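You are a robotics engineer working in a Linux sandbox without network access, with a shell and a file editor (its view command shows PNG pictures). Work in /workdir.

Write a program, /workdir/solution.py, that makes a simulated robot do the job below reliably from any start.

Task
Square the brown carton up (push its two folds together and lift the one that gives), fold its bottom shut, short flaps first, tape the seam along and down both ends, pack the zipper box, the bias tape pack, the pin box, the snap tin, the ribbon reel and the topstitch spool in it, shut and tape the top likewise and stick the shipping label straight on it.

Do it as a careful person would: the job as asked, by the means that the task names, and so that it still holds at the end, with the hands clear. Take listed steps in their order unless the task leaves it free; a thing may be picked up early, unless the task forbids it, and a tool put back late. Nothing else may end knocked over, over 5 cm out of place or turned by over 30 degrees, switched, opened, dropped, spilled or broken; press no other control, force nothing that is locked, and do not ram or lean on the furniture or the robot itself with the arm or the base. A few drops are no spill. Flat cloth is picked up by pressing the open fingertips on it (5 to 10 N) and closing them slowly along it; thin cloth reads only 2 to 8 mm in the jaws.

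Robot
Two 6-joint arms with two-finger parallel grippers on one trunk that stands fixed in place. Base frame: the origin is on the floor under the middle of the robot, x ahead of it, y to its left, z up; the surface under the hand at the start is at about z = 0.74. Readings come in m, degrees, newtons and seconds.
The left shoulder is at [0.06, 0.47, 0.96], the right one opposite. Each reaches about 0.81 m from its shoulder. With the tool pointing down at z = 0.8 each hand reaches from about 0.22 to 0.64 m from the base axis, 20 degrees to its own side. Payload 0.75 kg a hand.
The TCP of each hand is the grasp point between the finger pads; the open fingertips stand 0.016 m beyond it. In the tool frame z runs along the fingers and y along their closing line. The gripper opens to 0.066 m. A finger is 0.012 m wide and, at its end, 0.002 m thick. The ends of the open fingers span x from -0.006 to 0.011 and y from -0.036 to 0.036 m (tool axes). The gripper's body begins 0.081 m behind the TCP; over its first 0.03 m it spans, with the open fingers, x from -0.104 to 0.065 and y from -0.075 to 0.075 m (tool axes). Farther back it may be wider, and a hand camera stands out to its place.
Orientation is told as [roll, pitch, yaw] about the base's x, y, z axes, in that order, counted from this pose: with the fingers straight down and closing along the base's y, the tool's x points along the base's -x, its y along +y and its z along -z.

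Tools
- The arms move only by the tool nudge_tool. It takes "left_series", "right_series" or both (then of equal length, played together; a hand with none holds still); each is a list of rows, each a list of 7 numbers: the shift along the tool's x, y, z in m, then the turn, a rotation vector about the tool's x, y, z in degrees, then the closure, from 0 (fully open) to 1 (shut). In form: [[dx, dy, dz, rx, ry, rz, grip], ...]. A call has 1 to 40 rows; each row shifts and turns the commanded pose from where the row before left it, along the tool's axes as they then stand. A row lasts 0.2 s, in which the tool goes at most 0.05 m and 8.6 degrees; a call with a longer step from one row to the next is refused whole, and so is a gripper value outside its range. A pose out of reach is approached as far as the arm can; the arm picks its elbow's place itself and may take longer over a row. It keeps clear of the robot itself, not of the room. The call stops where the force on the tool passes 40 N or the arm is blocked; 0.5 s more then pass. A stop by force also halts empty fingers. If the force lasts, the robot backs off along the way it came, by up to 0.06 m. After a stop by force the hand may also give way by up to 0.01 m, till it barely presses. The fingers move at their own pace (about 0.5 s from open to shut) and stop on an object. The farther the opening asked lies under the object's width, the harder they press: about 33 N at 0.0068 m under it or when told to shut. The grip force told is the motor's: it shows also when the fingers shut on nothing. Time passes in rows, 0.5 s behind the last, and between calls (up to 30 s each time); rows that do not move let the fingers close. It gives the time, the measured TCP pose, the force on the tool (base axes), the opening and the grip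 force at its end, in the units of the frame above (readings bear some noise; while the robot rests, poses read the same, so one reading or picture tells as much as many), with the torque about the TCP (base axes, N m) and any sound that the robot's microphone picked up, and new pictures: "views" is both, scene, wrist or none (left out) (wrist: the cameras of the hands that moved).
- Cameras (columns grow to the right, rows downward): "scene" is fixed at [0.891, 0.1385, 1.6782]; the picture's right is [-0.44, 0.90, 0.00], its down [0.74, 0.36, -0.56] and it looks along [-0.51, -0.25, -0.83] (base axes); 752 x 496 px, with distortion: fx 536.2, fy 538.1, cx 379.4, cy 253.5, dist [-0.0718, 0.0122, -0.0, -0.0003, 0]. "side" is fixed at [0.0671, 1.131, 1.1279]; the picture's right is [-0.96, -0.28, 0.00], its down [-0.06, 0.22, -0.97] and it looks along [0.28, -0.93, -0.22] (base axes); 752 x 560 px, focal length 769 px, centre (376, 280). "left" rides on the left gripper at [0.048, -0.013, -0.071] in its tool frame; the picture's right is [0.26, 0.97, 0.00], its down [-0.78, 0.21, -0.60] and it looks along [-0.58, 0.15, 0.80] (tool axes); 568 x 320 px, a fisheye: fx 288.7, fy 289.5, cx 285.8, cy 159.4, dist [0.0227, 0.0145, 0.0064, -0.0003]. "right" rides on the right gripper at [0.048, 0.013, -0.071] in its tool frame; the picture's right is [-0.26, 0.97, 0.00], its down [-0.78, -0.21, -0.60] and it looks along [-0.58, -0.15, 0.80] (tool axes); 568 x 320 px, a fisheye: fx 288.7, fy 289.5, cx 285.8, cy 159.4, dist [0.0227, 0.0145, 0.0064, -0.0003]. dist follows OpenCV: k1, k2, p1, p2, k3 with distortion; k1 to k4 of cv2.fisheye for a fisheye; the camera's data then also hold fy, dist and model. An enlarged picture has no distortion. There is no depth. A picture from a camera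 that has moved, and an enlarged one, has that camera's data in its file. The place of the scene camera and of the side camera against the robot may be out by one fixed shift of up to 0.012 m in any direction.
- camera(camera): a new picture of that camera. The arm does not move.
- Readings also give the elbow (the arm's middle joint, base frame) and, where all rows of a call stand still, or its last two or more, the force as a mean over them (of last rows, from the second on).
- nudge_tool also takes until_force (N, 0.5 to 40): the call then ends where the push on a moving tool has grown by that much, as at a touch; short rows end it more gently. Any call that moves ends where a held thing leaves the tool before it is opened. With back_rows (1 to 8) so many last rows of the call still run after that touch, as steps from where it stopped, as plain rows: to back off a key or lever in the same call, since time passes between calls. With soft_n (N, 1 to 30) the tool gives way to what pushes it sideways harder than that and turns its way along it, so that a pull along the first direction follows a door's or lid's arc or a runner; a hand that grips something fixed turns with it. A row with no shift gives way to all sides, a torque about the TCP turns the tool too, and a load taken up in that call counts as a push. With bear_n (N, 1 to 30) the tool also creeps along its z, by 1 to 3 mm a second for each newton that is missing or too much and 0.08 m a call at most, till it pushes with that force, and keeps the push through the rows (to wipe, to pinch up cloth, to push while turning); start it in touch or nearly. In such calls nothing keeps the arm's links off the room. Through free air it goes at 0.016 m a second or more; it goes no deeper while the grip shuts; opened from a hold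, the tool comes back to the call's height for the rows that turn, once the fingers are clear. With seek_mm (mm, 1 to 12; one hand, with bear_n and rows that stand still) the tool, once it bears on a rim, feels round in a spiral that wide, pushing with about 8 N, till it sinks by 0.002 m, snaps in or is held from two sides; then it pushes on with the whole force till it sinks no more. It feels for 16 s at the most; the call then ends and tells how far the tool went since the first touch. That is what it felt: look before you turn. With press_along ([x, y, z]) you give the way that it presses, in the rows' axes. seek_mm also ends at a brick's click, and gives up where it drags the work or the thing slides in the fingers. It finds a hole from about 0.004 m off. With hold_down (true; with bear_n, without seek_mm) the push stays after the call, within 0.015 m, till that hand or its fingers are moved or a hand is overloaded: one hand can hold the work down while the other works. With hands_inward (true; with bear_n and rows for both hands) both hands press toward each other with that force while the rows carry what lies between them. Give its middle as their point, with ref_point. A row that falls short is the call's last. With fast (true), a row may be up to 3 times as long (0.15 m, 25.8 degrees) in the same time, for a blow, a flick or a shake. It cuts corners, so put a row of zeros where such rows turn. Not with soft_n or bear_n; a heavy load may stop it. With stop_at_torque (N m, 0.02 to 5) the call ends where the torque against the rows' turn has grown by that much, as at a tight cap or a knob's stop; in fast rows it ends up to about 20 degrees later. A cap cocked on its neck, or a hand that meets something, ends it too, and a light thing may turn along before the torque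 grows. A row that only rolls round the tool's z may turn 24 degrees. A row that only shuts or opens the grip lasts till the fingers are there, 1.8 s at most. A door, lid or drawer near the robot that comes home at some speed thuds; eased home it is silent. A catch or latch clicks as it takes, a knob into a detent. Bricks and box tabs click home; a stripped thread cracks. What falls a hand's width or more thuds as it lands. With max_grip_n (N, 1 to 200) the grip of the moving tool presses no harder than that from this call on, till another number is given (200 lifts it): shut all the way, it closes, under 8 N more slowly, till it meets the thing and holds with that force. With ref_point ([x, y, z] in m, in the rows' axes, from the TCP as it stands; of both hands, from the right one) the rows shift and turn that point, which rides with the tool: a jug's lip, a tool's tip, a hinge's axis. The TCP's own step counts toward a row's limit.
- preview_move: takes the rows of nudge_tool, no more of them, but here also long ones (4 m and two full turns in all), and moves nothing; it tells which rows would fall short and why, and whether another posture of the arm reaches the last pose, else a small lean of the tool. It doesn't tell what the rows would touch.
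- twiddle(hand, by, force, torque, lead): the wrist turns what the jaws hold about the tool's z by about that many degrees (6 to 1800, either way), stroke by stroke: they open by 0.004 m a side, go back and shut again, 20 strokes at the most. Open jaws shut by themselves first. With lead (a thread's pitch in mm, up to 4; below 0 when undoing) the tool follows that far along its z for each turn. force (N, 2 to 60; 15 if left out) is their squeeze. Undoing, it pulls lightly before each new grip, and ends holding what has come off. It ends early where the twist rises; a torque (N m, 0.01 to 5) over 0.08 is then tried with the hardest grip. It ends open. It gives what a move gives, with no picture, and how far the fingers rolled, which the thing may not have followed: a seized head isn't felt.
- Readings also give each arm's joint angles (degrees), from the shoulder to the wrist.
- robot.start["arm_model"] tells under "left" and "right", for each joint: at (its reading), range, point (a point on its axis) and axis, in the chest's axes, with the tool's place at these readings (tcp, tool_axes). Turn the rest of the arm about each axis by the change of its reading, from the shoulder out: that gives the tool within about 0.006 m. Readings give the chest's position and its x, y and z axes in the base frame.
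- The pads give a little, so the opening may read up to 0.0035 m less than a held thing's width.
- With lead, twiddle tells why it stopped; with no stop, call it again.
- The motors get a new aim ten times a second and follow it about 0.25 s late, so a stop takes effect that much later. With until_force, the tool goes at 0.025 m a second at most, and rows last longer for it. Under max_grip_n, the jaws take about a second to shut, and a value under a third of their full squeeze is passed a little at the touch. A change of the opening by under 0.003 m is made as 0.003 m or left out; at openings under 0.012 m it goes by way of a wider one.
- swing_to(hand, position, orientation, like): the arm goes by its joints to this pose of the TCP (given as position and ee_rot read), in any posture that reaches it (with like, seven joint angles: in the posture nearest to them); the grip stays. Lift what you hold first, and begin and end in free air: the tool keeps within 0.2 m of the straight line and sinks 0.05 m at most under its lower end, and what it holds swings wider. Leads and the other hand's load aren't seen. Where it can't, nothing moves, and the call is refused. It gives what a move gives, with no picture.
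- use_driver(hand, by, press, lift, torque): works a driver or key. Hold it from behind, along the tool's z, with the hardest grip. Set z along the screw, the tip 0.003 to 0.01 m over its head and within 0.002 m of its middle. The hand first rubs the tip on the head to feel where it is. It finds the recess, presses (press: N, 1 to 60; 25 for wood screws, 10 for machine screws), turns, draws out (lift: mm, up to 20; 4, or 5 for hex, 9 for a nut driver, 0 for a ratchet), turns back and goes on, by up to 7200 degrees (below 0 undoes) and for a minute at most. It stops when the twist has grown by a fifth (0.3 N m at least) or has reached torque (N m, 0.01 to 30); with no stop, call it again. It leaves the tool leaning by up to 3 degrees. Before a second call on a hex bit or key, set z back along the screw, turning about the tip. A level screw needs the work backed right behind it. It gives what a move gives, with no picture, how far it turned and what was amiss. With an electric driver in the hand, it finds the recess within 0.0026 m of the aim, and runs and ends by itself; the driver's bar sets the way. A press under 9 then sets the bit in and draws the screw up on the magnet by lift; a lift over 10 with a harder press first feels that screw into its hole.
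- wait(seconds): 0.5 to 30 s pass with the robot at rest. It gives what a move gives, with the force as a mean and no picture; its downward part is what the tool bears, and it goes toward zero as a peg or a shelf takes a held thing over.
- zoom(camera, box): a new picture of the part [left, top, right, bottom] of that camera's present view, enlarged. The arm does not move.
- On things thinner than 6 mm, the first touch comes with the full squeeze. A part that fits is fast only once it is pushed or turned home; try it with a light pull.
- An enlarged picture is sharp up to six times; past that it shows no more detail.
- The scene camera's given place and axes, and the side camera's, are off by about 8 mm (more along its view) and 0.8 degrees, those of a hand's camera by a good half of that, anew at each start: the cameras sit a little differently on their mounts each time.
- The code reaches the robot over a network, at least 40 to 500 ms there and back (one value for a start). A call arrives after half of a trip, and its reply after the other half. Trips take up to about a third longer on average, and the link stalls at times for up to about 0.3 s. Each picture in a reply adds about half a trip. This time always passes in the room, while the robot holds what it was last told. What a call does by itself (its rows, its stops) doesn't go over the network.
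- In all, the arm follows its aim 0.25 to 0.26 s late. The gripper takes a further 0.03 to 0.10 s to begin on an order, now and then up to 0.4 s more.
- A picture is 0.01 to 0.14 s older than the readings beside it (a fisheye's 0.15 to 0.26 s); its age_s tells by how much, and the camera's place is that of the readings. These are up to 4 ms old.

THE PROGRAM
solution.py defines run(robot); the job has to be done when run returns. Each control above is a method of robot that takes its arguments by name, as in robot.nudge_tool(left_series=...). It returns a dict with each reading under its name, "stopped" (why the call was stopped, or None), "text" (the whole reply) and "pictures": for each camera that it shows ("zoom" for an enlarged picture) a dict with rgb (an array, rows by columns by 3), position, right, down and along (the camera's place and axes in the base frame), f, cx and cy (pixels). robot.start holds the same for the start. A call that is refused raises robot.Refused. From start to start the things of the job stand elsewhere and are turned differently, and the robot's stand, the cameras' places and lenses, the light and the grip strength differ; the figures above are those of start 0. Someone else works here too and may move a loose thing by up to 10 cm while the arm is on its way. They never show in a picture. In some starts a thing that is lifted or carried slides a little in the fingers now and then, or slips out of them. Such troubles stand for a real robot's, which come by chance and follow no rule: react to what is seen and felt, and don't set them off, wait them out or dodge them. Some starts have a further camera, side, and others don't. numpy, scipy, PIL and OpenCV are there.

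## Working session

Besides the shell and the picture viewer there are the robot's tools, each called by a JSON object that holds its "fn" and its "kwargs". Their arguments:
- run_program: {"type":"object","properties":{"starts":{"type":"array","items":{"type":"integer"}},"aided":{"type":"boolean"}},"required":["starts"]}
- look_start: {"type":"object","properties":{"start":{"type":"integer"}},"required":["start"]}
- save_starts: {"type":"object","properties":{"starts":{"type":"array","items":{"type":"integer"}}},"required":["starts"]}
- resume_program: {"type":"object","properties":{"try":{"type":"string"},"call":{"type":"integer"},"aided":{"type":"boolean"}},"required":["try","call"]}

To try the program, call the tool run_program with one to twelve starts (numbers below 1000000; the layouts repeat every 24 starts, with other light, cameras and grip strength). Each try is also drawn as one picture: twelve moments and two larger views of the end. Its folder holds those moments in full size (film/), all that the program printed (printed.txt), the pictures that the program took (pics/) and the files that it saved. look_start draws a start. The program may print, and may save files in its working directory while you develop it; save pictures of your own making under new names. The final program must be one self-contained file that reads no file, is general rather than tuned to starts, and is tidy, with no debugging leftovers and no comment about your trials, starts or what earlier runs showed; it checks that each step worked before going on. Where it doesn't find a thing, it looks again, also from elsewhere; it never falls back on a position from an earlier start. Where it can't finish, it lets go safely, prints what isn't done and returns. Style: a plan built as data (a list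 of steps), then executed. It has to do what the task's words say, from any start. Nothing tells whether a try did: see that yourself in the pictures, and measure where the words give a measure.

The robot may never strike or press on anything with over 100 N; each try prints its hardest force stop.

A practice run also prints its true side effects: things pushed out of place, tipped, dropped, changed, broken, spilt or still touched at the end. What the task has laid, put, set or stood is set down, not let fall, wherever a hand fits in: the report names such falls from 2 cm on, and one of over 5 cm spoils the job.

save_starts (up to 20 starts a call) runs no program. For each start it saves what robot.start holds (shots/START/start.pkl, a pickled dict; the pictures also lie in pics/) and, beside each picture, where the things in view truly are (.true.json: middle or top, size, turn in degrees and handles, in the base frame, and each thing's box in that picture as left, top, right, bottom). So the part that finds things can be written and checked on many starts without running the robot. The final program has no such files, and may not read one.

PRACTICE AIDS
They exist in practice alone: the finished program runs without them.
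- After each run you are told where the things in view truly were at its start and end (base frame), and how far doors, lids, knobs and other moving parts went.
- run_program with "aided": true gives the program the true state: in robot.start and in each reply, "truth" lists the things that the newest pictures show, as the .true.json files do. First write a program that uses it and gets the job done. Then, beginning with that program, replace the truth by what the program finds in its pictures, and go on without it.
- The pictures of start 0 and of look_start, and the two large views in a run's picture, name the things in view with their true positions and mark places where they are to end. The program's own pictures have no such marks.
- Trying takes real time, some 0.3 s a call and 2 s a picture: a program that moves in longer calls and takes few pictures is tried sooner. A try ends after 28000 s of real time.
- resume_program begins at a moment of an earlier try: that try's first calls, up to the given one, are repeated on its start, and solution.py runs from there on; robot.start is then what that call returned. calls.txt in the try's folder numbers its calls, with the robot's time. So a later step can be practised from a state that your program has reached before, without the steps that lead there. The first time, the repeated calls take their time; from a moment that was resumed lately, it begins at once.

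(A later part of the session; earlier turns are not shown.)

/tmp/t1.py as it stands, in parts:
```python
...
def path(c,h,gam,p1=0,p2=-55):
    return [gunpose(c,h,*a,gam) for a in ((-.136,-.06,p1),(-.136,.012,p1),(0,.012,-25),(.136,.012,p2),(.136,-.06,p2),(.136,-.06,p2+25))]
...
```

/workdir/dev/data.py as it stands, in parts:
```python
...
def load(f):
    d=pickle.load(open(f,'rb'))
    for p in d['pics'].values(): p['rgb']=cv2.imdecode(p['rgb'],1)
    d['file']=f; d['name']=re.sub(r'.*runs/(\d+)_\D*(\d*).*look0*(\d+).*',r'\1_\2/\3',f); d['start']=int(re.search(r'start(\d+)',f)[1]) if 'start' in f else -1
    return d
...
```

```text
truly, parts that move: brown carton left bottom flap turns from 90 (shut) to 0 (open) degrees: 0 at the start, -18.3 to 157.4 on the way, 90.1 at the end; brown carton front bottom flap turns from 90 (shut) to 0 (open) degrees: 0 at the start, -1.5 to 90.3 on the way, 90.2 at the end; brown carton left wall turns from 90 (shut) to 0 (open) degrees: 2 at the start, 2 to 92.9 on the way, 87.7 at the end; brown carton left top flap turns from 90 (shut) to 0 (open) degrees: 0 at the start, -0.7 to 37.5 on the way, 18.1 at the end; brown carton back bottom flap turns from 90 (shut) to 0 (open) degrees: 0 at the start, -1.5 to 90.4 on the way, 90.3 at the end; brown carton front top flap turns from 90 (shut) to 0 (open) degrees: 0 at the start, 0 to 1 on the way, 0.9 at the end; brown carton back wall turns from 90 (shut) to 0 (open) degrees: 178 at the start, 45 to 178 on the way, 92.3 at the end; brown carton right bottom flap turns from 90 (shut) to 0 (open) degrees: -0 at the start, -2.3 to 163.1 on the way, 92 at the end
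Setback in "centre carton": the carton is not seen clearly
Setback in "centre carton": the carton is not seen clearly
Setback in "centre carton": the carton is not seen clearly
Setback in "centre carton": the carton is not seen clearly
Not done: centre carton, spread long flaps, pack pin box, pack snap tin, pack ribbon reel, pack bias tape pack, pack zipper box, pack topstitch spool, fold short flaps, crease short flaps, fold long flaps, take gun, lay tape, return gun, check tape, stick label, check label

start 27: the program ran to its end; ended at 1349 s after 657 calls; force stops 0; side effects: none; picture: runs/085_start27/film.png
truly, at the start (base frame, m): brown carton middle [0.477, -0.055, 0.742], turned -90.0 degrees; zipper box middle [0.313, 0.354, 0.754], turned 92.0 degrees; brown carton inside top [0.432, -0.055, 0.828], turned -90.0 degrees; bias tape pack middle [0.575, 0.293, 0.751], turned -59.0 degrees; pin box middle [0.473, 0.267, 0.752], turned -180.0 degrees; snap tin middle [0.348, 0.253, 0.755], turned 166.0 degrees; ribbon reel middle [0.36, 0.104, 0.754], turned -120.0 degrees; topstitch spool middle [0.614, 0.097, 0.768], turned -44.0 degrees; shipping label middle [0.672, 0.21, 0.815], turned -90.0 degrees; brown carton left bottom flap middle [0.387, -0.02, 0.749], turned to 0.0 degrees (shut 90.0, open 0.0); brown carton front bottom flap middle [0.383, -0.055, 0.742], turned to 0.0 degrees (shut 90.0, open 0.0); brown carton left wall middle [0.477, -0.02, 0.749], turned to 2.0 degrees (shut 90.0, open 0.0); brown carton back bottom flap middle [0.383, -0.225, 0.752], turned to 0.0 degrees (shut 90.0, open 0.0); brown carton back wall middle [0.477, -0.225, 0.752], turned to 178.0 degrees (shut 90.0, open 0.0); brown carton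 right bottom flap middle [0.387, -0.26, 0.745], turned to -0.0 degrees (shut 90.0, open 0.0); brown carton left top flap middle [0.567, -0.02, 0.749], turned to 0.0 degrees (shut 90.0, open 0.0)
truly, at the end (base frame, m): brown carton middle [0.518, -0.059, 0.792], turned -42.0 degrees; zipper box middle [0.433, -0.142, 0.781], turned -131.0 degrees; brown carton inside top [0.46, -0.123, 0.748], turned -42.0 degrees; bias tape pack middle [0.424, -0.132, 0.757], turned 49.0 degrees; pin box middle [0.459, -0.18, 0.759], turned -131.0 degrees; snap tin middle [0.506, -0.131, 0.762], turned -96.0 degrees; ribbon reel middle [0.484, -0.068, 0.76], turned -20.0 degrees; topstitch spool middle [0.497, -0.081, 0.8], turned 16.0 degrees; shipping label middle [0.488, -0.096, 0.845], turned -131.0 degrees; brown carton left top flap middle [0.405, -0.072, 0.839], turned to 90.7 degrees (shut 90.0, open 0.0); brown carton back top flap middle [0.435, -0.16, 0.843], turned to 90.2 degrees (shut 90.0, open 0.0); brown carton front top flap middle [0.489, -0.091, 0.843], turned to 90.3 degrees (shut 90.0, open 0.0); brown carton left wall middle [0.371, -0.044, 0.792], turned to 87.9 degrees (shut 90.0, open 0.0); brown carton back wall middle [0.406, -0.192, 0.792], turned to 92.1 degrees (shut 90.0, open 0.0); brown carton right top flap middle [0.519, -0.179, 0.839], turned to 90.0 degrees (shut 90.0, open 0.0); brown carton left bottom flap middle [0.405, -0.072, 0.745], turned to 89.7 degrees (shut 90.0, open 0.0)
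truly, parts that move: brown carton left bottom flap turns from 90 (shut) to 0 (open) degrees: 0 at the start, -18 to 159.4 on the way, 89.7 at the end; brown carton front bottom flap turns from 90 (shut) to 0 (open) degrees: 0 at the start, -1.5 to 90.3 on the way, 90 at the end; brown carton left wall turns from 90 (shut) to 0 (open) degrees: 2 at the start, 2 to 92.8 on the way, 87.9 at the end; brown carton back bottom flap turns from 90 (shut) to 0 (open) degrees: 0 at the start, -1.5 to 90.4 on the way, 90 at the end; brown carton back wall turns from 90 (shut) to 0 (open) degrees: 178 at the start, 45 to 178 on the way, 92.1 at the end; brown carton right bottom flap turns from 90 (shut) to 0 (open) degrees: -0 at the start, -2 to 165.5 on the way, 89.7 at the end; brown carton left top flap turns from 90 (shut) to 0 (open) degrees: 0 at the start, 0 to 163.4 on the way, 90.7 at the end; brown carton back top flap turns from 90 (shut) to 0 (open) degrees: 0 at the start, -93.5 to 90.3 on the way, 90.2 at the end
The carton is packed, taped and labelled.

start 28: the program ran to its end; ended at 514 s after 213 calls; force stops 0; side effects: none; picture: runs/085_start28/film.png
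truly, at the start (base frame, m): brown carton middle [0.481, -0.186, 0.742], turned -95.0 degrees; zipper box middle [0.312, 0.185, 0.754], turned 107.0 degrees; brown carton inside top [0.437, -0.183, 0.828], turned -95.0 degrees; bias tape pack middle [0.397, 0.015, 0.751], turned -95.0 degrees; pin box middle [0.443, 0.125, 0.752], turned 87.0 degrees; snap tin middle [0.299, 0.09, 0.755], turned -178.0 degrees; ribbon reel middle [0.548, -0.013, 0.754], turned -90.0 degrees; topstitch spool middle [0.513, 0.201, 0.768], turned -103.0 degrees; shipping label middle [0.622, 0.06, 0.815], turned -90.0 degrees; brown carton left bottom flap middle [0.394, -0.144, 0.749], turned to 0.0 degrees (shut 90.0, open 0.0); brown carton front bottom flap middle [0.388, -0.179, 0.742], turned to 0.0 degrees (shut 90.0, open 0.0); brown carton left wall middle [0.484, -0.151, 0.749], turned to 2.0 degrees (shut 90.0, open 0.0); brown carton back bottom flap middle [0.374, -0.348, 0.752], turned to 0.0 degrees (shut 90.0, open 0.0); brown carton back wall middle [0.468, -0.356, 0.752], turned to 178.0 degrees (shut 90.0, open 0.0); brown carton right bottom flap middle [0.375, -0.383, 0.745], turned to -0.0 degrees (shut 90.0, open 0.0); brown carton right wall middle [0.465, -0.391, 0.745], turned to 2.0 degrees (shut 90.0, open 0.0)
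truly, at the end (base frame, m): brown carton middle [0.436, -0.214, 0.863], turned 52.0 degrees; zipper box middle [0.361, 0.622, 0.754], turned 180.0 degrees; brown carton inside top [0.525, -0.173, 0.867], turned 52.0 degrees; bias tape pack middle [0.358, 0.481, 0.751], turned 1.0 degrees; pin box middle [0.449, 0.4, 0.752], turned -180.0 degrees; snap tin middle [0.36, 0.339, 0.755], turned -110.0 degrees; ribbon reel middle [0.456, 0.724, 0.754], turned -63.0 degrees; topstitch spool middle [0.513, 0.201, 0.768], turned -103.0 degrees; shipping label middle [0.622, 0.06, 0.815], turned -90.0 degrees; brown carton left wall middle [0.487, -0.149, 0.985], turned to 87.7 degrees (shut 90.0, open 0.0); brown carton left top flap middle [0.417, -0.095, 0.973], turned to 16.3 degrees (shut 90.0, open 0.0); brown carton left bottom flap middle [0.524, -0.179, 0.942], turned to 88.6 degrees (shut 90.0, open 0.0); brown carton back top flap middle [0.47, -0.019, 0.864], turned to -1.3 degrees (shut 90.0, open 0.0); brown carton front top flap middle [0.362, -0.156, 0.863], turned to -0.1 degrees (shut 90.0, open 0.0); brown carton front bottom flap middle [0.51, -0.273, 0.863], turned to -1.2 degrees (shut 90.0, open 0.0); brown carton back wall middle [0.543, -0.077, 0.864], turned to 92.3 degrees (shut 90.0, open 0.0)
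truly, parts that move: brown carton left bottom flap turns from 90 (shut) to 0 (open) degrees: 0 at the start, -15.7 to 159.7 on the way, 88.6 at the end; brown carton front bottom flap turns from 90 (shut) to 0 (open) degrees: 0 at the start, -1.6 to 0.4 on the way, -1.2 at the end; brown carton left wall turns from 90 (shut) to 0 (open) degrees: 2 at the start, 2 to 92.5 on the way, 87.7 at the end; brown carton back bottom flap turns from 90 (shut) to 0 (open) degrees: 0 at the start, -1.5 to 0 on the way, -0.8 at the end; brown carton back wall turns from 90 (shut) to 0 (open) degrees: 178 at the start, 45 to 178 on the way, 92.3 at the end; brown carton right bottom flap turns from 90 (shut) to 0 (open) degrees: -0 at the start, -1 to 166.8 on the way, 96 at the end; brown carton right wall turns from 90 (shut) to 0 (open) degrees: 2 at the start, 2 to 135 on the way, 87.7 at the end; brown carton left top flap turns from 90 (shut) to 0 (open) degrees: 0 at the start, 0 to 34.9 on the way, 16.3 at the end
Setback in "brace feet": the carton is not seen clearly
Setback in "brace feet": the carton is not seen clearly
Setback in "brace feet": the carton is not seen clearly
Setback in "brace feet": the carton is not seen clearly
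Not done: brace feet, crease short flaps, fold long flaps, take gun, lay tape, return gun, check tape, lay on side, set upright, centre carton, spread long flaps, pack pin box, pack snap tin, pack ribbon reel, pack bias tape pack, pack zipper box, pack topstitch spool, fold short flaps, crease short flaps, fold long flaps, take gun, lay tape, return gun, check tape, stick label, check label

start 29: the program ran to its end; ended at 1419 s after 701 calls; force stops 0; side effects: none; picture: runs/085_start29/film.png
truly, at the start (base frame, m): brown carton middle [0.427, -0.105, 0.742], turned -90.0 degrees; zipper box middle [0.312, 0.225, 0.754], turned -93.0 degrees; brown carton inside top [0.382, -0.105, 0.828], turned -90.0 degrees; bias tape pack middle [0.397, 0.115, 0.751], turned -95.0 degrees; pin box middle [0.295, 0.084, 0.752], turned -28.0 degrees; snap tin middle [0.525, 0.284, 0.755], turned -177.0 degrees; ribbon reel middle [0.517, 0.05, 0.754], turned -87.0 degrees; topstitch spool middle [0.584, 0.052, 0.768], turned -179.0 degrees; shipping label middle [0.622, 0.16, 0.815], turned -90.0 degrees; brown carton left bottom flap middle [0.337, -0.07, 0.749], turned to 0.0 degrees (shut 90.0, open 0.0); brown carton front bottom flap middle [0.333, -0.105, 0.742], turned to 0.0 degrees (shut 90.0, open 0.0); brown carton left wall middle [0.427, -0.07, 0.749], turned to 2.0 degrees (shut 90.0, open 0.0); brown carton back bottom flap middle [0.333, -0.275, 0.752], turned to 0.0 degrees (shut 90.0, open 0.0); brown carton back wall middle [0.427, -0.275, 0.752], turned to 178.0 degrees (shut 90.0, open 0.0); brown carton right bottom flap middle [0.337, -0.31, 0.745], turned to -0.0 degrees (shut 90.0, open 0.0); brown carton left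 top flap middle [0.517, -0.07, 0.749], turned to 0.0 degrees (shut 90.0, open 0.0)
truly, at the end (base frame, m): brown carton middle [0.53, -0.075, 0.792], turned -44.0 degrees; zipper box middle [0.438, -0.151, 0.781], turned 51.0 degrees; brown carton inside top [0.47, -0.138, 0.748], turned -44.0 degrees; bias tape pack middle [0.435, -0.147, 0.757], turned 48.0 degrees; pin box middle [0.463, -0.193, 0.758], turned 49.0 degrees; snap tin middle [0.508, -0.142, 0.761], turned -103.0 degrees; ribbon reel middle [0.494, -0.084, 0.76], turned -34.0 degrees; topstitch spool middle [0.507, -0.095, 0.8], turned -131.0 degrees; shipping label middle [0.5, -0.116, 0.845], turned -133.0 degrees; brown carton left top flap middle [0.416, -0.084, 0.839], turned to 90.4 degrees (shut 90.0, open 0.0); brown carton back top flap middle [0.444, -0.173, 0.843], turned to 90.2 degrees (shut 90.0, open 0.0); brown carton front top flap middle [0.5, -0.106, 0.843], turned to 90.3 degrees (shut 90.0, open 0.0); brown carton left wall middle [0.384, -0.056, 0.792], turned to 87.8 degrees (shut 90.0, open 0.0); brown carton back wall middle [0.414, -0.205, 0.792], turned to 92.2 degrees (shut 90.0, open 0.0); brown carton right top flap middle [0.528, -0.195, 0.839], turned to 90.6 degrees (shut 90.0, open 0.0); brown carton left bottom flap middle [0.416, -0.084, 0.745], turned to 89.7 degrees (shut 90.0, open 0.0)
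truly, parts that move: brown carton left bottom flap turns from 90 (shut) to 0 (open) degrees: 0 at the start, -18 to 157.6 on the way, 89.7 at the end; brown carton front bottom flap turns from 90 (shut) to 0 (open) degrees: 0 at the start, -2.1 to 90.3 on the way, 90 at the end; brown carton left wall turns from 90 (shut) to 0 (open) degrees: 2 at the start, 2 to 92.6 on the way, 87.8 at the end; brown carton back bottom flap turns from 90 (shut) to 0 (open) degrees: 0 at the start, -1.5 to 90.3 on the way, 90 at the end; brown carton back wall turns from 90 (shut) to 0 (open) degrees: 178 at the start, 45 to 178 on the way, 92.2 at the end; brown carton right bottom flap turns from 90 (shut) to 0 (open) degrees: -0 at the start, -2.3 to 162.8 on the way, 89.7 at the end; brown carton left top flap turns from 90 (shut) to 0 (open) degrees: 0 at the start, 0 to 159.1 on the way, 90.4 at the end; brown carton right wall turns from 90 (shut) to 0 (open) degrees: 2 at the start, 2 to 135 on the way, 87.8 at the end
The carton is packed, taped and labelled.

start 30: the program ran to its end; ended at 997 s after 408 calls; force stops 0; side effects: parcel back bottom is still touched; parcel front bottom is still touched; picture: runs/085_start30/film.png
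truly, at the start (base frame, m): brown carton middle [0.527, -0.271, 0.742], turned -104.0 degrees; zipper box middle [0.307, 0.157, 0.754], turned -79.0 degrees; brown carton inside top [0.484, -0.26, 0.828], turned -104.0 degrees; bias tape pack middle [0.447, -0.003, 0.751], turned -88.0 degrees; pin box middle [0.341, -0.079, 0.752], turned -105.0 degrees; snap tin middle [0.611, 0.186, 0.755], turned -180.0 degrees; ribbon reel middle [0.588, -0.08, 0.754], turned -69.0 degrees; topstitch spool middle [0.364, 0.025, 0.768], turned -103.0 degrees; shipping label middle [0.552, 0.083, 0.815], turned -91.0 degrees; brown carton left bottom flap middle [0.448, -0.215, 0.749], turned to 0.0 degrees (shut 90.0, open 0.0); brown carton front bottom flap middle [0.436, -0.248, 0.742], turned to 0.0 degrees (shut 90.0, open 0.0); label feeder middle [0.578, 0.082, 0.777], turned -91.0 degrees; brown carton left wall middle [0.536, -0.237, 0.749], turned to 2.0 degrees (shut 90.0, open 0.0); brown carton back bottom flap middle [0.395, -0.413, 0.752], turned to 0.0 degrees (shut 90.0, open 0.0); brown carton right bottom flap middle [0.39, -0.448, 0.745], turned to -0.0 degrees (shut 90.0, open 0.0); brown carton back wall middle [0.486, -0.436, 0.752], turned to 178.0 degrees (shut 90.0, open 0.0)
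truly, at the end (base frame, m): brown carton middle [0.368, -0.22, 0.876], turned -41.0 degrees; zipper box middle [0.359, 0.485, 0.754], turned 1.0 degrees; brown carton inside top [0.425, -0.155, 0.921], turned -41.0 degrees; bias tape pack middle [0.354, 0.629, 0.751], turned 0.0 degrees; pin box middle [0.45, 0.402, 0.752], turned 1.0 degrees; snap tin middle [0.611, 0.186, 0.755], turned -180.0 degrees; ribbon reel middle [0.447, 0.723, 0.754], turned 13.0 degrees; topstitch spool middle [0.359, 0.341, 0.768], turned -47.0 degrees; shipping label middle [0.552, 0.083, 0.815], turned -91.0 degrees; brown carton left bottom flap middle [0.367, -0.106, 0.921], turned to 93.4 degrees (shut 90.0, open 0.0); brown carton front bottom flap middle [0.396, -0.188, 0.927], turned to 90.3 degrees (shut 90.0, open 0.0); brown carton back bottom flap middle [0.459, -0.126, 0.927], turned to 90.4 degrees (shut 90.0, open 0.0); brown carton left wall middle [0.336, -0.077, 0.876], turned to 87.7 degrees (shut 90.0, open 0.0); brown carton back wall middle [0.487, -0.094, 0.876], turned to 92.3 degrees (shut 90.0, open 0.0); brown carton right bottom flap middle [0.488, -0.208, 0.92], turned to 94.9 degrees (shut 90.0, open 0.0); brown carton left top flap middle [0.343, -0.083, 0.788], turned to 13.2 degrees (shut 90.0, open 0.0)
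truly, parts that move: brown carton left bottom flap turns from 90 (shut) to 0 (open) degrees: 0 at the start, -19.5 to 162.3 on the way, 93.4 at the end; brown carton front bottom flap turns from 90 (shut) to 0 (open) degrees: 0 at the start, -1.5 to 90.4 on the way, 90.3 at the end; brown carton left wall turns from 90 (shut) to 0 (open) degrees: 2 at the start, 2 to 135 on the way, 87.7 at the end; brown carton back bottom flap turns from 90 (shut) to 0 (open) degrees: 0 at the start, -1.5 to 90.4 on the way, 90.4 at the end; brown carton right bottom flap turns from 90 (shut) to 0 (open) degrees: -0 at the start, -1.5 to 164.7 on the way, 94.9 at the end; brown carton back wall turns from 90 (shut) to 0 (open) degrees: 178 at the start, 45 to 178 on the way, 92.3 at the end; brown carton left top flap turns from 90 (shut) to 0 (open) degrees: 0 at the start, 0 to 31.3 on the way, 13.2 at the end; brown carton front top flap turns from 90 (shut) to 0 (open) degrees: 0 at the start, -2.4 to 1.9 on the way, 1.4 at the end
Setback in "check tape": the tape has gaps
Setback in "lay tape": stopped in row 5 (right hand): the arm was blocked; the commanded pose is now the measured one
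Setback in "take gun": the tape gun is nowhere to be seen
Setback in "take gun": the tape gun is nowhere to be seen
Not done: fold long flaps, take gun, lay tape, return gun, check tape, lay on side, set upright, centre carton, spread long flaps, pack pin box, pack snap tin, pack ribbon reel, pack bias tape pack, pack zipper box, pack topstitch spool, fold short flaps, crease short flaps, fold long flaps, take gun, lay tape, return gun, check tape, stick label, check label

start 31: the program ran to its end; ended at 2196 s after 984 calls; force stops 0; side effects: none; picture: runs/085_start31/film.png
truly, at the start (base frame, m): brown carton middle [0.478, -0.144, 0.742], turned -93.0 degrees; zipper box middle [0.344, 0.302, 0.754], turned 162.0 degrees; brown carton inside top [0.433, -0.142, 0.828], turned -93.0 degrees; bias tape pack middle [0.435, 0.075, 0.751], turned -73.0 degrees; pin box middle [0.328, 0.064, 0.752], turned 49.0 degrees; snap tin middle [0.328, 0.21, 0.755], turned 57.0 degrees; ribbon reel middle [0.535, 0.082, 0.754], turned 24.0 degrees; topstitch spool middle [0.458, 0.228, 0.768], turned 10.0 degrees; shipping label middle [0.642, 0.142, 0.815], turned -66.0 degrees; brown carton left bottom flap middle [0.389, -0.104, 0.749], turned to 0.0 degrees (shut 90.0, open 0.0); brown carton front bottom flap middle [0.384, -0.139, 0.742], turned to 0.0 degrees (shut 90.0, open 0.0); brown carton left wall middle [0.479, -0.109, 0.749], turned to 2.0 degrees (shut 90.0, open 0.0); brown carton back bottom flap middle [0.376, -0.309, 0.752], turned to 0.0 degrees (shut 90.0, open 0.0); brown carton left top flap middle [0.569, -0.113, 0.749], turned to 0.0 degrees (shut 90.0, open 0.0); brown carton back wall middle [0.47, -0.314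, 0.752], turned to 178.0 degrees (shut 90.0, open 0.0); brown carton front top flap middle [0.571, -0.148, 0.742], turned to 0.0 degrees (shut 90.0, open 0.0)
truly, at the end (base frame, m): brown carton middle [0.528, -0.117, 0.792], turned -41.0 degrees; zipper box middle [0.44, -0.198, 0.781], turned -127.0 degrees; brown carton inside top [0.471, -0.183, 0.748], turned -41.0 degrees; bias tape pack middle [0.434, -0.19, 0.757], turned 51.0 degrees; pin box middle [0.469, -0.236, 0.758], turned -128.0 degrees; snap tin middle [0.511, -0.184, 0.761], turned 154.0 degrees; ribbon reel middle [0.49, -0.128, 0.76], turned 51.0 degrees; topstitch spool middle [0.505, -0.136, 0.8], turned 91.0 degrees; shipping label middle [0.642, 0.142, 0.815], turned -66.0 degrees; brown carton left top flap middle [0.415, -0.132, 0.839], turned to 90.0 degrees (shut 90.0, open 0.0); brown carton front top flap middle [0.5, -0.15, 0.843], turned to 90.3 degrees (shut 90.0, open 0.0); brown carton back top flap middle [0.447, -0.219, 0.843], turned to 90.3 degrees (shut 90.0, open 0.0); brown carton left wall middle [0.381, -0.105, 0.792], turned to 88.1 degrees (shut 90.0, open 0.0); brown carton back wall middle [0.418, -0.252, 0.792], turned to 91.9 degrees (shut 90.0, open 0.0); brown carton left bottom flap middle [0.415, -0.132, 0.745], turned to 89.7 degrees (shut 90.0, open 0.0); brown carton front bottom flap middle [0.5, -0.15, 0.742], turned to 90.0 degrees (shut 90.0, open 0.0)
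truly, parts that move: brown carton left bottom flap turns from 90 (shut) to 0 (open) degrees: 0 at the start, -18.4 to 160.7 on the way, 89.7 at the end; brown carton front bottom flap turns from 90 (shut) to 0 (open) degrees: 0 at the start, -1.5 to 90.3 on the way, 90 at the end; brown carton left wall turns from 90 (shut) to 0 (open) degrees: 2 at the start, 2 to 135 on the way, 88.1 at the end; brown carton back bottom flap turns from 90 (shut) to 0 (open) degrees: 0 at the start, -1.5 to 90.4 on the way, 90 at the end; brown carton left top flap turns from 90 (shut) to 0 (open) degrees: 0 at the start, -0.2 to 159.5 on the way, 90 at the end; brown carton back wall turns from 90 (shut) to 0 (open) degrees: 178 at the start, 45 to 178 on the way, 91.9 at the end; brown carton front top flap turns from 90 (shut) to 0 (open) degrees: 0 at the start, -89.9 to 90.3 on the way, 90.3 at the end; brown carton back top flap turns from 90 (shut) to 0 (open) degrees: 0 at the start, -92.5 to 90.3 on the way, 90.3 at the end
Setback in "check tape": the tape has gaps
Not quite done: the tape is short at an end.
Setback in "check tape": the tape has gaps
Setback in "check tape": the tape has gaps
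Setback in "lay tape": stopped in row 5 (right hand): the arm was blocked; the commanded pose is now the measured one
Setback in "lay tape": stopped in row 10 (right hand): the held thing left the tool; the commanded pose is now the measured one
Not done: fold long flaps, take gun, lay tape, return gun, check tape, stick label, check label

start 32: the program ran to its end; ended at 782 s after 330 calls; force stops 0; side effects: none; picture: runs/085_start32/film.png
truly, at the start (base frame, m): brown carton middle [0.427, -0.205, 0.742], turned -90.0 degrees; zipper box middle [0.488, 0.031, 0.754], turned 11.0 degrees; brown carton inside top [0.382, -0.205, 0.828], turned -90.0 degrees; bias tape pack middle [0.518, 0.16, 0.751], turned 178.0 degrees; pin box middle [0.312, 0.01, 0.752], turned -86.0 degrees; snap tin middle [0.427, 0.189, 0.755], turned -156.0 degrees; ribbon reel middle [0.627, -0.094, 0.754], turned 116.0 degrees; topstitch spool middle [0.481, -0.05, 0.768], turned 163.0 degrees; shipping label middle [0.622, 0.06, 0.815], turned -90.0 degrees; brown carton left bottom flap middle [0.337, -0.17, 0.749], turned to 0.0 degrees (shut 90.0, open 0.0); brown carton front bottom flap middle [0.333, -0.205, 0.742], turned to 0.0 degrees (shut 90.0, open 0.0); brown carton left wall middle [0.427, -0.17, 0.749], turned to 2.0 degrees (shut 90.0, open 0.0); brown carton left top flap middle [0.517, -0.17, 0.749], turned to 0.0 degrees (shut 90.0, open 0.0); brown carton front top flap middle [0.521, -0.205, 0.742], turned to 0.0 degrees (shut 90.0, open 0.0); brown carton back bottom flap middle [0.333, -0.375, 0.752], turned to 0.0 degrees (shut 90.0, open 0.0); brown carton back wall middle [0.427, -0.375, 0.752], turned to 178.0 degrees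 (shut 90.0, open 0.0)
truly, at the end (base frame, m): brown carton middle [0.418, -0.233, 0.876], turned -33.0 degrees; zipper box middle [0.369, 0.473, 0.754], turned -1.0 degrees; brown carton inside top [0.465, -0.16, 0.921], turned -33.0 degrees; bias tape pack middle [0.518, 0.16, 0.751], turned 178.0 degrees; pin box middle [0.367, 0.333, 0.752], turned -1.0 degrees; snap tin middle [0.427, 0.189, 0.755], turned -156.0 degrees; ribbon reel middle [0.462, 0.397, 0.754], turned -161.0 degrees; topstitch spool middle [0.376, 0.629, 0.768], turned -118.0 degrees; shipping label middle [0.622, 0.06, 0.815], turned -90.0 degrees; brown carton front bottom flap middle [0.441, -0.197, 0.927], turned to 90.4 degrees (shut 90.0, open 0.0); brown carton left bottom flap middle [0.399, -0.117, 0.92], turned to 94.3 degrees (shut 90.0, open 0.0); brown carton back bottom flap middle [0.489, -0.124, 0.927], turned to 90.5 degrees (shut 90.0, open 0.0); brown carton right bottom flap middle [0.531, -0.203, 0.919], turned to 95.1 degrees (shut 90.0, open 0.0); brown carton left wall middle [0.363, -0.094, 0.876], turned to 89.8 degrees (shut 90.0, open 0.0); brown carton back wall middle [0.513, -0.087, 0.876], turned to 90.2 degrees (shut 90.0, open 0.0); brown carton front top flap middle [0.418, -0.232, 0.783], turned to 0.7 degrees (shut 90.0, open 0.0)
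truly, parts that move: brown carton left bottom flap turns from 90 (shut) to 0 (open) degrees: 0 at the start, -19.6 to 171.1 on the way, 94.3 at the end; brown carton front bottom flap turns from 90 (shut) to 0 (open) degrees: 0 at the start, -1.6 to 90.6 on the way, 90.4 at the end; brown carton left wall turns from 90 (shut) to 0 (open) degrees: 2 at the start, 2 to 91.2 on the way, 89.8 at the end; brown carton left top flap turns from 90 (shut) to 0 (open) degrees: 0 at the start, 0 to 36.1 on the way, 17.8 at the end; brown carton front top flap turns from 90 (shut) to 0 (open) degrees: 0 at the start, 0 to 1.8 on the way, 0.7 at the end; brown carton back bottom flap turns from 90 (shut) to 0 (open) degrees: 0 at the start, -1.5 to 90.5 on the way, 90.5 at the end; brown carton back wall turns from 90 (shut) to 0 (open) degrees: 178 at the start, 45 to 178 on the way, 90.2 at the end; brown carton right bottom flap turns from 90 (shut) to 0 (open) degrees: -0 at the start, -1 to 165.9 on the way, 95.1 at the end
Setback in "lay on side": the right arm does not reach [ 0.656 -0.204  1.009]
Setback in "lay on side": the right arm does not reach [ 0.655 -0.203  1.009]
Setback in "lay on side": the right arm does not reach [ 0.655 -0.203  1.009]
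Setback in "lay on side": the right arm does not reach [ 0.655 -0.203  1.009]
Not done: lay on side, set upright, centre carton, spread long flaps, pack pin box, pack snap tin, pack ribbon reel, pack bias tape pack, pack zipper box, pack topstitch spool, fold short flaps, crease short flaps, fold long flaps, take gun, lay tape, return gun, check tape, stick label, check label

start 33: the program ran to its end; ended at 1634 s after 760 calls; force stops 0; side effects: none; picture: runs/085_start33/film.png
truly, at the start (base frame, m): brown carton middle [0.36, -0.215, 0.742], turned -87.0 degrees; zipper box middle [0.346, 0.177, 0.754], turned 9.0 degrees; brown carton inside top [0.315, -0.217, 0.828], turned -87.0 degrees; bias tape pack middle [0.425, -0.002, 0.751], turned 94.0 degrees; pin box middle [0.3, -0.043, 0.752], turned 5.0 degrees; snap tin middle [0.66, -0.155, 0.755], turned -163.0 degrees; ribbon reel middle [0.312, 0.075, 0.754], turned 93.0 degrees; topstitch spool middle [0.507, 0.176, 0.768], turned 10.0 degrees; shipping label middle [0.594, 0.139, 0.815], turned -86.0 degrees; brown carton left wall middle [0.358, -0.18, 0.749], turned to 2.0 degrees (shut 90.0, open 0.0); brown carton left top flap middle [0.448, -0.175, 0.749], turned to 0.0 degrees (shut 90.0, open 0.0); brown carton left bottom flap middle [0.268, -0.185, 0.749], turned to 0.0 degrees (shut 90.0, open 0.0); label feeder middle [0.619, 0.141, 0.777], turned -86.0 degrees; brown carton back wall middle [0.369, -0.385, 0.752], turned to 178.0 degrees (shut 90.0, open 0.0); brown carton front top flap middle [0.454, -0.21, 0.742], turned to 0.0 degrees (shut 90.0, open 0.0); brown carton back top flap middle [0.463, -0.38, 0.752], turned to 0.0 degrees (shut 90.0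, open 0.0)
truly, at the end (base frame, m): brown carton middle [0.524, -0.085, 0.792], turned -45.0 degrees; zipper box middle [0.436, -0.162, 0.785], turned 61.0 degrees; brown carton inside top [0.463, -0.146, 0.748], turned -45.0 degrees; bias tape pack middle [0.423, -0.156, 0.757], turned -133.0 degrees; pin box middle [0.452, -0.198, 0.758], turned 46.0 degrees; snap tin middle [0.497, -0.153, 0.761], turned -51.0 degrees; ribbon reel middle [0.483, -0.1, 0.76], turned -135.0 degrees; topstitch spool middle [0.499, -0.106, 0.8], turned 75.0 degrees; shipping label middle [0.487, -0.122, 0.845], turned -135.0 degrees; brown carton left top flap middle [0.408, -0.091, 0.837], turned to 92.4 degrees (shut 90.0, open 0.0); brown carton back top flap middle [0.434, -0.179, 0.843], turned to 90.4 degrees (shut 90.0, open 0.0); brown carton front top flap middle [0.494, -0.115, 0.843], turned to 90.4 degrees (shut 90.0, open 0.0); brown carton left wall middle [0.377, -0.061, 0.792], turned to 89.0 degrees (shut 90.0, open 0.0); brown carton back wall middle [0.403, -0.21, 0.792], turned to 91.0 degrees (shut 90.0, open 0.0); brown carton right top flap middle [0.519, -0.203, 0.837], turned to 92.8 degrees (shut 90.0, open 0.0); brown carton left bottom flap middle [0.408, -0.091, 0.745], turned to 89.7 degrees (shut 90.0, open 0.0)
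truly, parts that move: brown carton left wall turns from 90 (shut) to 0 (open) degrees: 2 at the start, 2 to 92.5 on the way, 89 at the end; brown carton left top flap turns from 90 (shut) to 0 (open) degrees: 0 at the start, 0 to 158.8 on the way, 92.4 at the end; brown carton left bottom flap turns from 90 (shut) to 0 (open) degrees: 0 at the start, -18.5 to 161.2 on the way, 89.7 at the end; brown carton back wall turns from 90 (shut) to 0 (open) degrees: 178 at the start, 45 to 178 on the way, 91 at the end; brown carton front top flap turns from 90 (shut) to 0 (open) degrees: 0 at the start, -91.8 to 90.5 on the way, 90.4 at the end; brown carton back top flap turns from 90 (shut) to 0 (open) degrees: 0 at the start, -93.5 to 90.6 on the way, 90.4 at the end; brown carton front bottom flap turns from 90 (shut) to 0 (open) degrees: 0 at the start, -1.2 to 90.4 on the way, 90 at the end; brown carton back bottom flap turns from 90 (shut) to 0 (open) degrees: 0 at the start, -1.5 to 90.4 on the way, 90 at the end
Setback in "lay tape": stopped in row 10 (right hand): the held thing left the tool; the commanded pose is now the measured one
Not quite done: the tape is short at an end.
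The carton is packed, taped and labelled.

start 34: the program ran to its end; ended at 1096 s after 459 calls; force stops 0; side effects: parcel back bottom is still touched; parcel front bottom is still touched; picture: runs/085_start34/film.png
truly, at the start (base frame, m): brown carton middle [0.373, -0.135, 0.742], turned -68.0 degrees; zipper box middle [0.376, 0.212, 0.754], turned 72.0 degrees; brown carton inside top [0.332, -0.152, 0.828], turned -68.0 degrees; bias tape pack middle [0.415, 0.06, 0.751], turned 154.0 degrees; pin box middle [0.529, 0.152, 0.752], turned 110.0 degrees; snap tin middle [0.315, 0.065, 0.755], turned -151.0 degrees; ribbon reel middle [0.582, -0.068, 0.754], turned -151.0 degrees; topstitch spool middle [0.376, 0.31, 0.768], turned -131.0 degrees; shipping label middle [0.636, 0.111, 0.815], turned -98.0 degrees; brown carton left bottom flap middle [0.277, -0.137, 0.749], turned to 0.0 degrees (shut 90.0, open 0.0); brown carton left wall middle [0.36, -0.102, 0.749], turned to 2.0 degrees (shut 90.0, open 0.0); brown carton front bottom flap middle [0.286, -0.171, 0.742], turned to 0.0 degrees (shut 90.0, open 0.0); brown carton left top flap middle [0.443, -0.068, 0.749], turned to 0.0 degrees (shut 90.0, open 0.0); brown carton front top flap middle [0.46, -0.099, 0.742], turned to 0.0 degrees (shut 90.0, open 0.0); brown carton back bottom flap middle [0.351, -0.328, 0.752], turned to 0.0 degrees (shut 90.0, open 0.0); brown carton back wall middle [0.438, -0.292, 0.752], turned to 178.0 degrees (shut 90.0, open 0.0)
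truly, at the end (base frame, m): brown carton middle [0.379, -0.228, 0.876], turned -43.0 degrees; zipper box middle [0.357, 0.72, 0.754], turned 180.0 degrees; brown carton inside top [0.437, -0.164, 0.921], turned -43.0 degrees; bias tape pack middle [0.358, 0.578, 0.751], turned 180.0 degrees; pin box middle [0.446, 0.245, 0.752], turned -178.0 degrees; snap tin middle [0.357, 0.44, 0.755], turned -93.0 degrees; ribbon reel middle [0.448, 0.5, 0.754], turned -69.0 degrees; topstitch spool middle [0.376, 0.31, 0.768], turned -131.0 degrees; shipping label middle [0.636, 0.111, 0.815], turned -98.0 degrees; brown carton left bottom flap middle [0.381, -0.114, 0.921], turned to 92.7 degrees (shut 90.0, open 0.0); brown carton front bottom flap middle [0.408, -0.196, 0.927], turned to 90.2 degrees (shut 90.0, open 0.0); brown carton back bottom flap middle [0.472, -0.137, 0.927], turned to 90.3 degrees (shut 90.0, open 0.0); brown carton left wall middle [0.35, -0.084, 0.876], turned to 87.7 degrees (shut 90.0, open 0.0); brown carton back wall middle [0.501, -0.105, 0.876], turned to 92.3 degrees (shut 90.0, open 0.0); brown carton right bottom flap middle [0.499, -0.219, 0.923], turned to 90.1 degrees (shut 90.0, open 0.0); brown carton left top flap middle [0.357, -0.09, 0.788], turned to 12.5 degrees (shut 90.0, open 0.0)
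truly, parts that move: brown carton left bottom flap turns from 90 (shut) to 0 (open) degrees: 0 at the start, -19.8 to 162.1 on the way, 92.7 at the end; brown carton left wall turns from 90 (shut) to 0 (open) degrees: 2 at the start, 2 to 92.4 on the way, 87.7 at the end; brown carton front bottom flap turns from 90 (shut) to 0 (open) degrees: 0 at the start, -1.6 to 90.4 on the way, 90.2 at the end; brown carton left top flap turns from 90 (shut) to 0 (open) degrees: 0 at the start, 0 to 31.1 on the way, 12.5 at the end; brown carton front top flap turns from 90 (shut) to 0 (open) degrees: 0 at the start, -1.9 to 1.8 on the way, 1.2 at the end; brown carton back bottom flap turns from 90 (shut) to 0 (open) degrees: 0 at the start, -1.3 to 90.3 on the way, 90.3 at the end; brown carton back wall turns from 90 (shut) to 0 (open) degrees: 178 at the start, 45 to 178 on the way, 92.3 at the end; brown carton back top flap turns from 90 (shut) to 0 (open) degrees: 0 at the start, -1.8 to 3.5 on the way, 0.6 at the end
Setback in "check tape": the tape has gaps
Setback in "lay tape": stopped in row 8 (right hand): the held thing left the tool; the commanded pose is now the measured one
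Setback in "lay tape": stopped in row 5 (right hand): the arm was blocked; the commanded pose is now the measured one
Setback in "take gun": the tape gun is nowhere to be seen
Not done: fold long flaps, take gun, lay tape, return gun, check tape, lay on side, set upright, centre carton, spread long flaps, pack pin box, pack snap tin, pack ribbon reel, pack bias tape pack, pack zipper box, pack topstitch spool, fold short flaps, crease short flaps, fold long flaps, take gun, lay tape, return gun, check tape, stick label, check label

start 35: the program ran to its end; ended at 1575 s after 671 calls; force stops 0; side effects: none; picture: runs/085_start35/film.png
truly, at the start (base frame, m): brown carton middle [0.348, -0.132, 0.742], turned -77.0 degrees; zipper box middle [0.313, 0.232, 0.754], turned -89.0 degrees; brown carton inside top [0.305, -0.143, 0.828], turned -77.0 degrees; bias tape pack middle [0.399, 0.137, 0.751], turned -125.0 degrees; pin box middle [0.302, 0.117, 0.752], turned -79.0 degrees; snap tin middle [0.505, 0.297, 0.755], turned -109.0 degrees; ribbon reel middle [0.536, 0.144, 0.754], turned -113.0 degrees; topstitch spool middle [0.413, 0.273, 0.768], turned 54.0 degrees; shipping label middle [0.641, 0.206, 0.815], turned -88.0 degrees; brown carton left wall middle [0.34, -0.098, 0.749], turned to 2.0 degrees (shut 90.0, open 0.0); brown carton front top flap middle [0.439, -0.111, 0.742], turned to 0.0 degrees (shut 90.0, open 0.0); brown carton left top flap middle [0.428, -0.078, 0.749], turned to 0.0 degrees (shut 90.0, open 0.0); brown carton back wall middle [0.387, -0.298, 0.752], turned to 178.0 degrees (shut 90.0, open 0.0); brown carton left bottom flap middle [0.252, -0.119, 0.749], turned to 0.0 degrees (shut 90.0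, open 0.0); brown carton front bottom flap middle [0.257, -0.154, 0.742], turned to 0.0 degrees (shut 90.0, open 0.0); brown carton back top flap middle [0.478, -0.276, 0.752], turned to 0.0 degrees (shut 90.0, open 0.0)
truly, at the end (base frame, m): brown carton middle [0.524, -0.089, 0.792], turned -48.0 degrees; zipper box middle [0.43, -0.163, 0.785], turned 53.0 degrees; brown carton inside top [0.46, -0.147, 0.748], turned -48.0 degrees; bias tape pack middle [0.417, -0.159, 0.757], turned 45.0 degrees; pin box middle [0.444, -0.204, 0.758], turned 42.0 degrees; snap tin middle [0.489, -0.16, 0.761], turned -52.0 degrees; ribbon reel middle [0.479, -0.09, 0.76], turned -101.0 degrees; topstitch spool middle [0.523, -0.127, 0.765], turned 49.0 degrees; shipping label middle [0.488, -0.123, 0.845], turned -138.0 degrees; brown carton left top flap middle [0.41, -0.09, 0.839], turned to 90.0 degrees (shut 90.0, open 0.0); brown carton back top flap middle [0.431, -0.181, 0.843], turned to 90.2 degrees (shut 90.0, open 0.0); brown carton front top flap middle [0.492, -0.118, 0.843], turned to 90.3 degrees (shut 90.0, open 0.0); brown carton left wall middle [0.38, -0.059, 0.792], turned to 88.1 degrees (shut 90.0, open 0.0); brown carton back wall middle [0.399, -0.209, 0.792], turned to 91.9 degrees (shut 90.0, open 0.0); brown carton right top flap middle [0.513, -0.209, 0.838], turned to 91.3 degrees (shut 90.0, open 0.0); brown carton left bottom flap middle [0.41, -0.09, 0.745], turned to 89.7 degrees (shut 90.0, open 0.0)
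truly, parts that move: brown carton left wall turns from 90 (shut) to 0 (open) degrees: 2 at the start, 2 to 135 on the way, 88.1 at the end; brown carton front top flap turns from 90 (shut) to 0 (open) degrees: 0 at the start, -94.1 to 90.3 on the way, 90.3 at the end; brown carton left top flap turns from 90 (shut) to 0 (open) degrees: 0 at the start, 0 to 159.5 on the way, 90 at the end; brown carton back wall turns from 90 (shut) to 0 (open) degrees: 178 at the start, 45 to 178 on the way, 91.9 at the end; brown carton left bottom flap turns from 90 (shut) to 0 (open) degrees: 0 at the start, -19.2 to 166.4 on the way, 89.7 at the end; brown carton front bottom flap turns from 90 (shut) to 0 (open) degrees: 0 at the start, -2.9 to 90.4 on the way, 90 at the end; brown carton back top flap turns from 90 (shut) to 0 (open) degrees: 0 at the start, -92.5 to 90.3 on the way, 90.2 at the end; brown carton back bottom flap turns from 90 (shut) to 0 (open) degrees: 0 at the start, -1.5 to 90.4 on the way, 90 at the end
The carton is packed, taped and labelled.
```

```bash
cd /workdir; ls runs/085_start30 runs/085_start30/film; ls runs/085_start30/pics | wc -l; ls runs/085_start30/pics | tail -30 | tr '\n' ' '; sed -n 1,5p runs/085_start30/calls.txt; sed -n 250,262p runs/085_start30/calls.txt | cut -c1-400; cat runs/085_start30/pics/$(ls runs/085_start30/pics | grep json | tail -1)
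```

```text
runs/085_start30:
calls.txt
film
film.png
pics
printed.txt
solution.py

runs/085_start30/film:
00_0s.png
01_40s.png
02_79s.png
03_117s.png
04_165s.png
05_236s.png
06_299s.png
07_418s.png
08_591s.png
09_734s.png
10_863s.png
11_997s.png
194
428_right.json 428_right.png 430_right.json 430_right.png 432_right.json 432_right.png 434_right.json 434_right.png 439_left.json 439_left.png 440_right.json 440_right.png 443_left.json 443_left.png 444_right.json 444_right.png 450_left.json 450_left.png 451_right.json 451_right.png 453_right.json 453_right.png 455_right.json 455_right.png 457_right.json 457_right.png 459_right.json 459_right.png 461_right.json 461_right.png 1 1.1 s nudge_tool
2 3.4 s nudge_tool
3 3.9 s camera
4 4.5 s camera
5 8.0 s nudge_tool
250 610.9 s nudge_tool
251 612.6 s nudge_tool
252 616.9 s nudge_tool
253 617.4 s camera
254 620.5 s nudge_tool
255 621.6 s nudge_tool
256 623.6 s nudge_tool
257 625.1 s nudge_tool
258 626.5 s nudge_tool
259 628.4 s nudge_tool
260 629.9 s nudge_tool
261 631.2 s nudge_tool
262 633.2 s nudge_tool
{"position": [0.2527, -0.6563, 1.0479], "right": [0.0213, 0.9971, -0.0734], "down": [0.8132, 0.0255, 0.5814], "along": [0.5815, -0.0721, -0.8103], "f": 288.7, "cx": 285.8, "cy": 159.4, "fy": 289.5, "dist": [0.0227, 0.0145, 0.0064, -0.0003], "model": "fisheye", "age_s": 0.177}
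```

View /workdir/runs/085_start30/film.png

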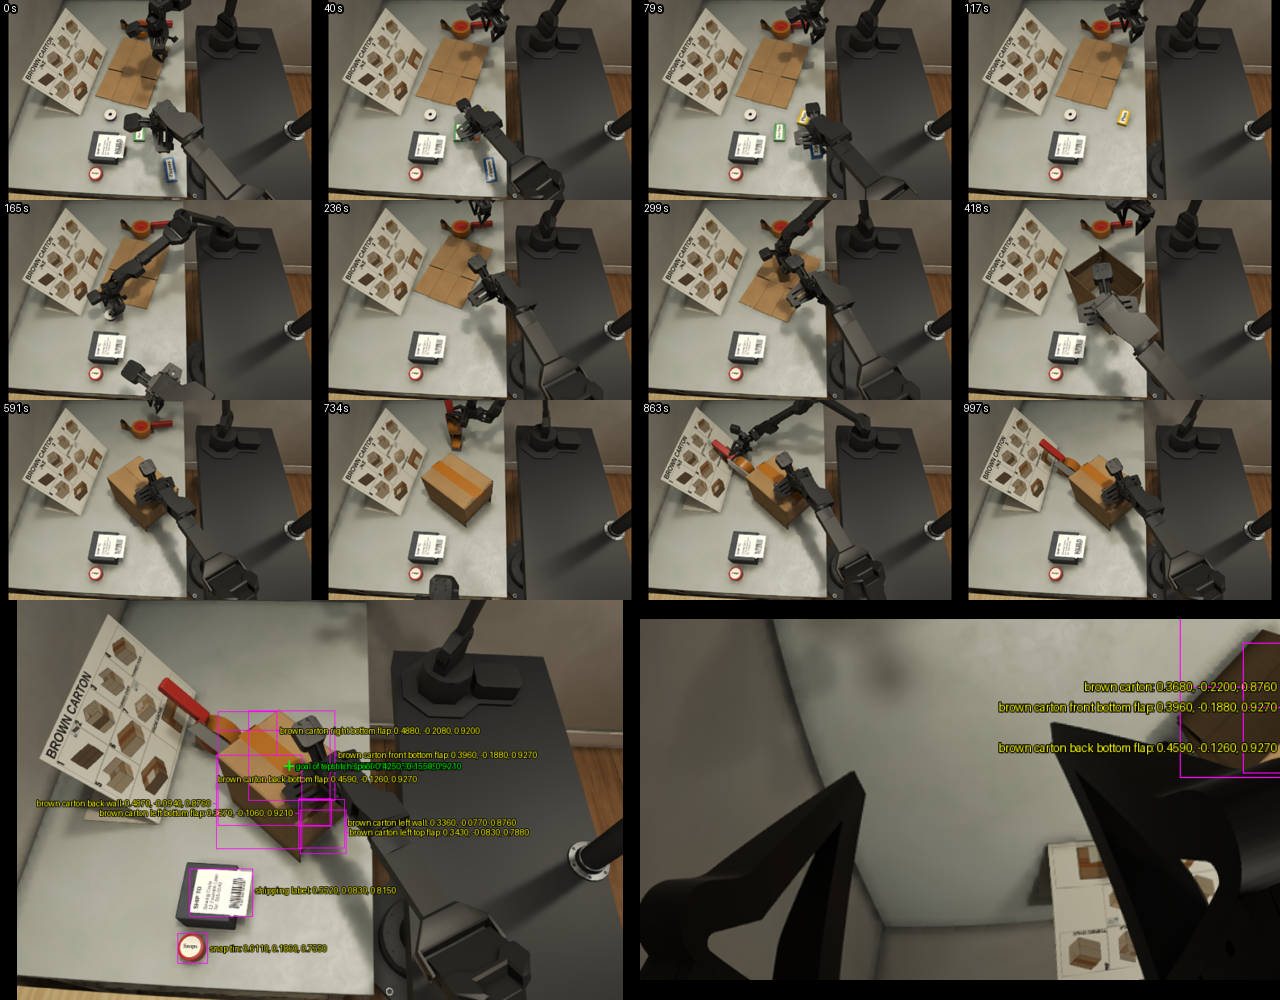

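```bash
cd /workdir; ls -ld --time-style=full-iso runs/085_start*/film.png | awk '{print $7,$9}'; for k in 25 30 31 34 33 24; do echo "== $k"; python3 - <<E
import glob,json,os,numpy as np
fs=sorted(glob.glob('runs/085_start$k/pics/*.json'),key=lambda f:int(os.path.basename(f).split('_')[0]))
out=[]
for i,f in enumerate(fs):
    d=json.load(open(f)); n=os.path.basename(f)[:-5]
    if 'right' in n and d['along'][1]>.4 and d['along'][0]<.25: out.append(n)
print(out)
E
done; wc -l runs/085_start30/calls.txt; tail -3 runs/085_start30/calls.txt
```

```text
00:00:00.000000000 runs/085_start24/film.png
00:00:00.000000000 runs/085_start25/film.png
00:00:00.000000000 runs/085_start26/film.png
00:00:00.000000000 runs/085_start27/film.png
00:00:00.000000000 runs/085_start28/film.png
00:00:00.000000000 runs/085_start29/film.png
00:00:00.000000000 runs/085_start30/film.png
00:00:00.000000000 runs/085_start31/film.png
00:00:00.000000000 runs/085_start32/film.png
00:00:00.000000000 runs/085_start33/film.png
00:00:00.000000000 runs/085_start34/film.png
00:00:00.000000000 runs/085_start35/film.png
== 25
['366_right', '469_right', '876_right', '975_right']
== 30
['373_right']
== 31
['362_right', '475_right', '858_right', '967_right']
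== 34
['397_right']
== 33
['425_right', '799_right']
== 24
['342_right']
408 runs/085_start30/calls.txt
406 992.3 s camera
407 994.5 s nudge_tool
408 996.6 s nudge_tool
```

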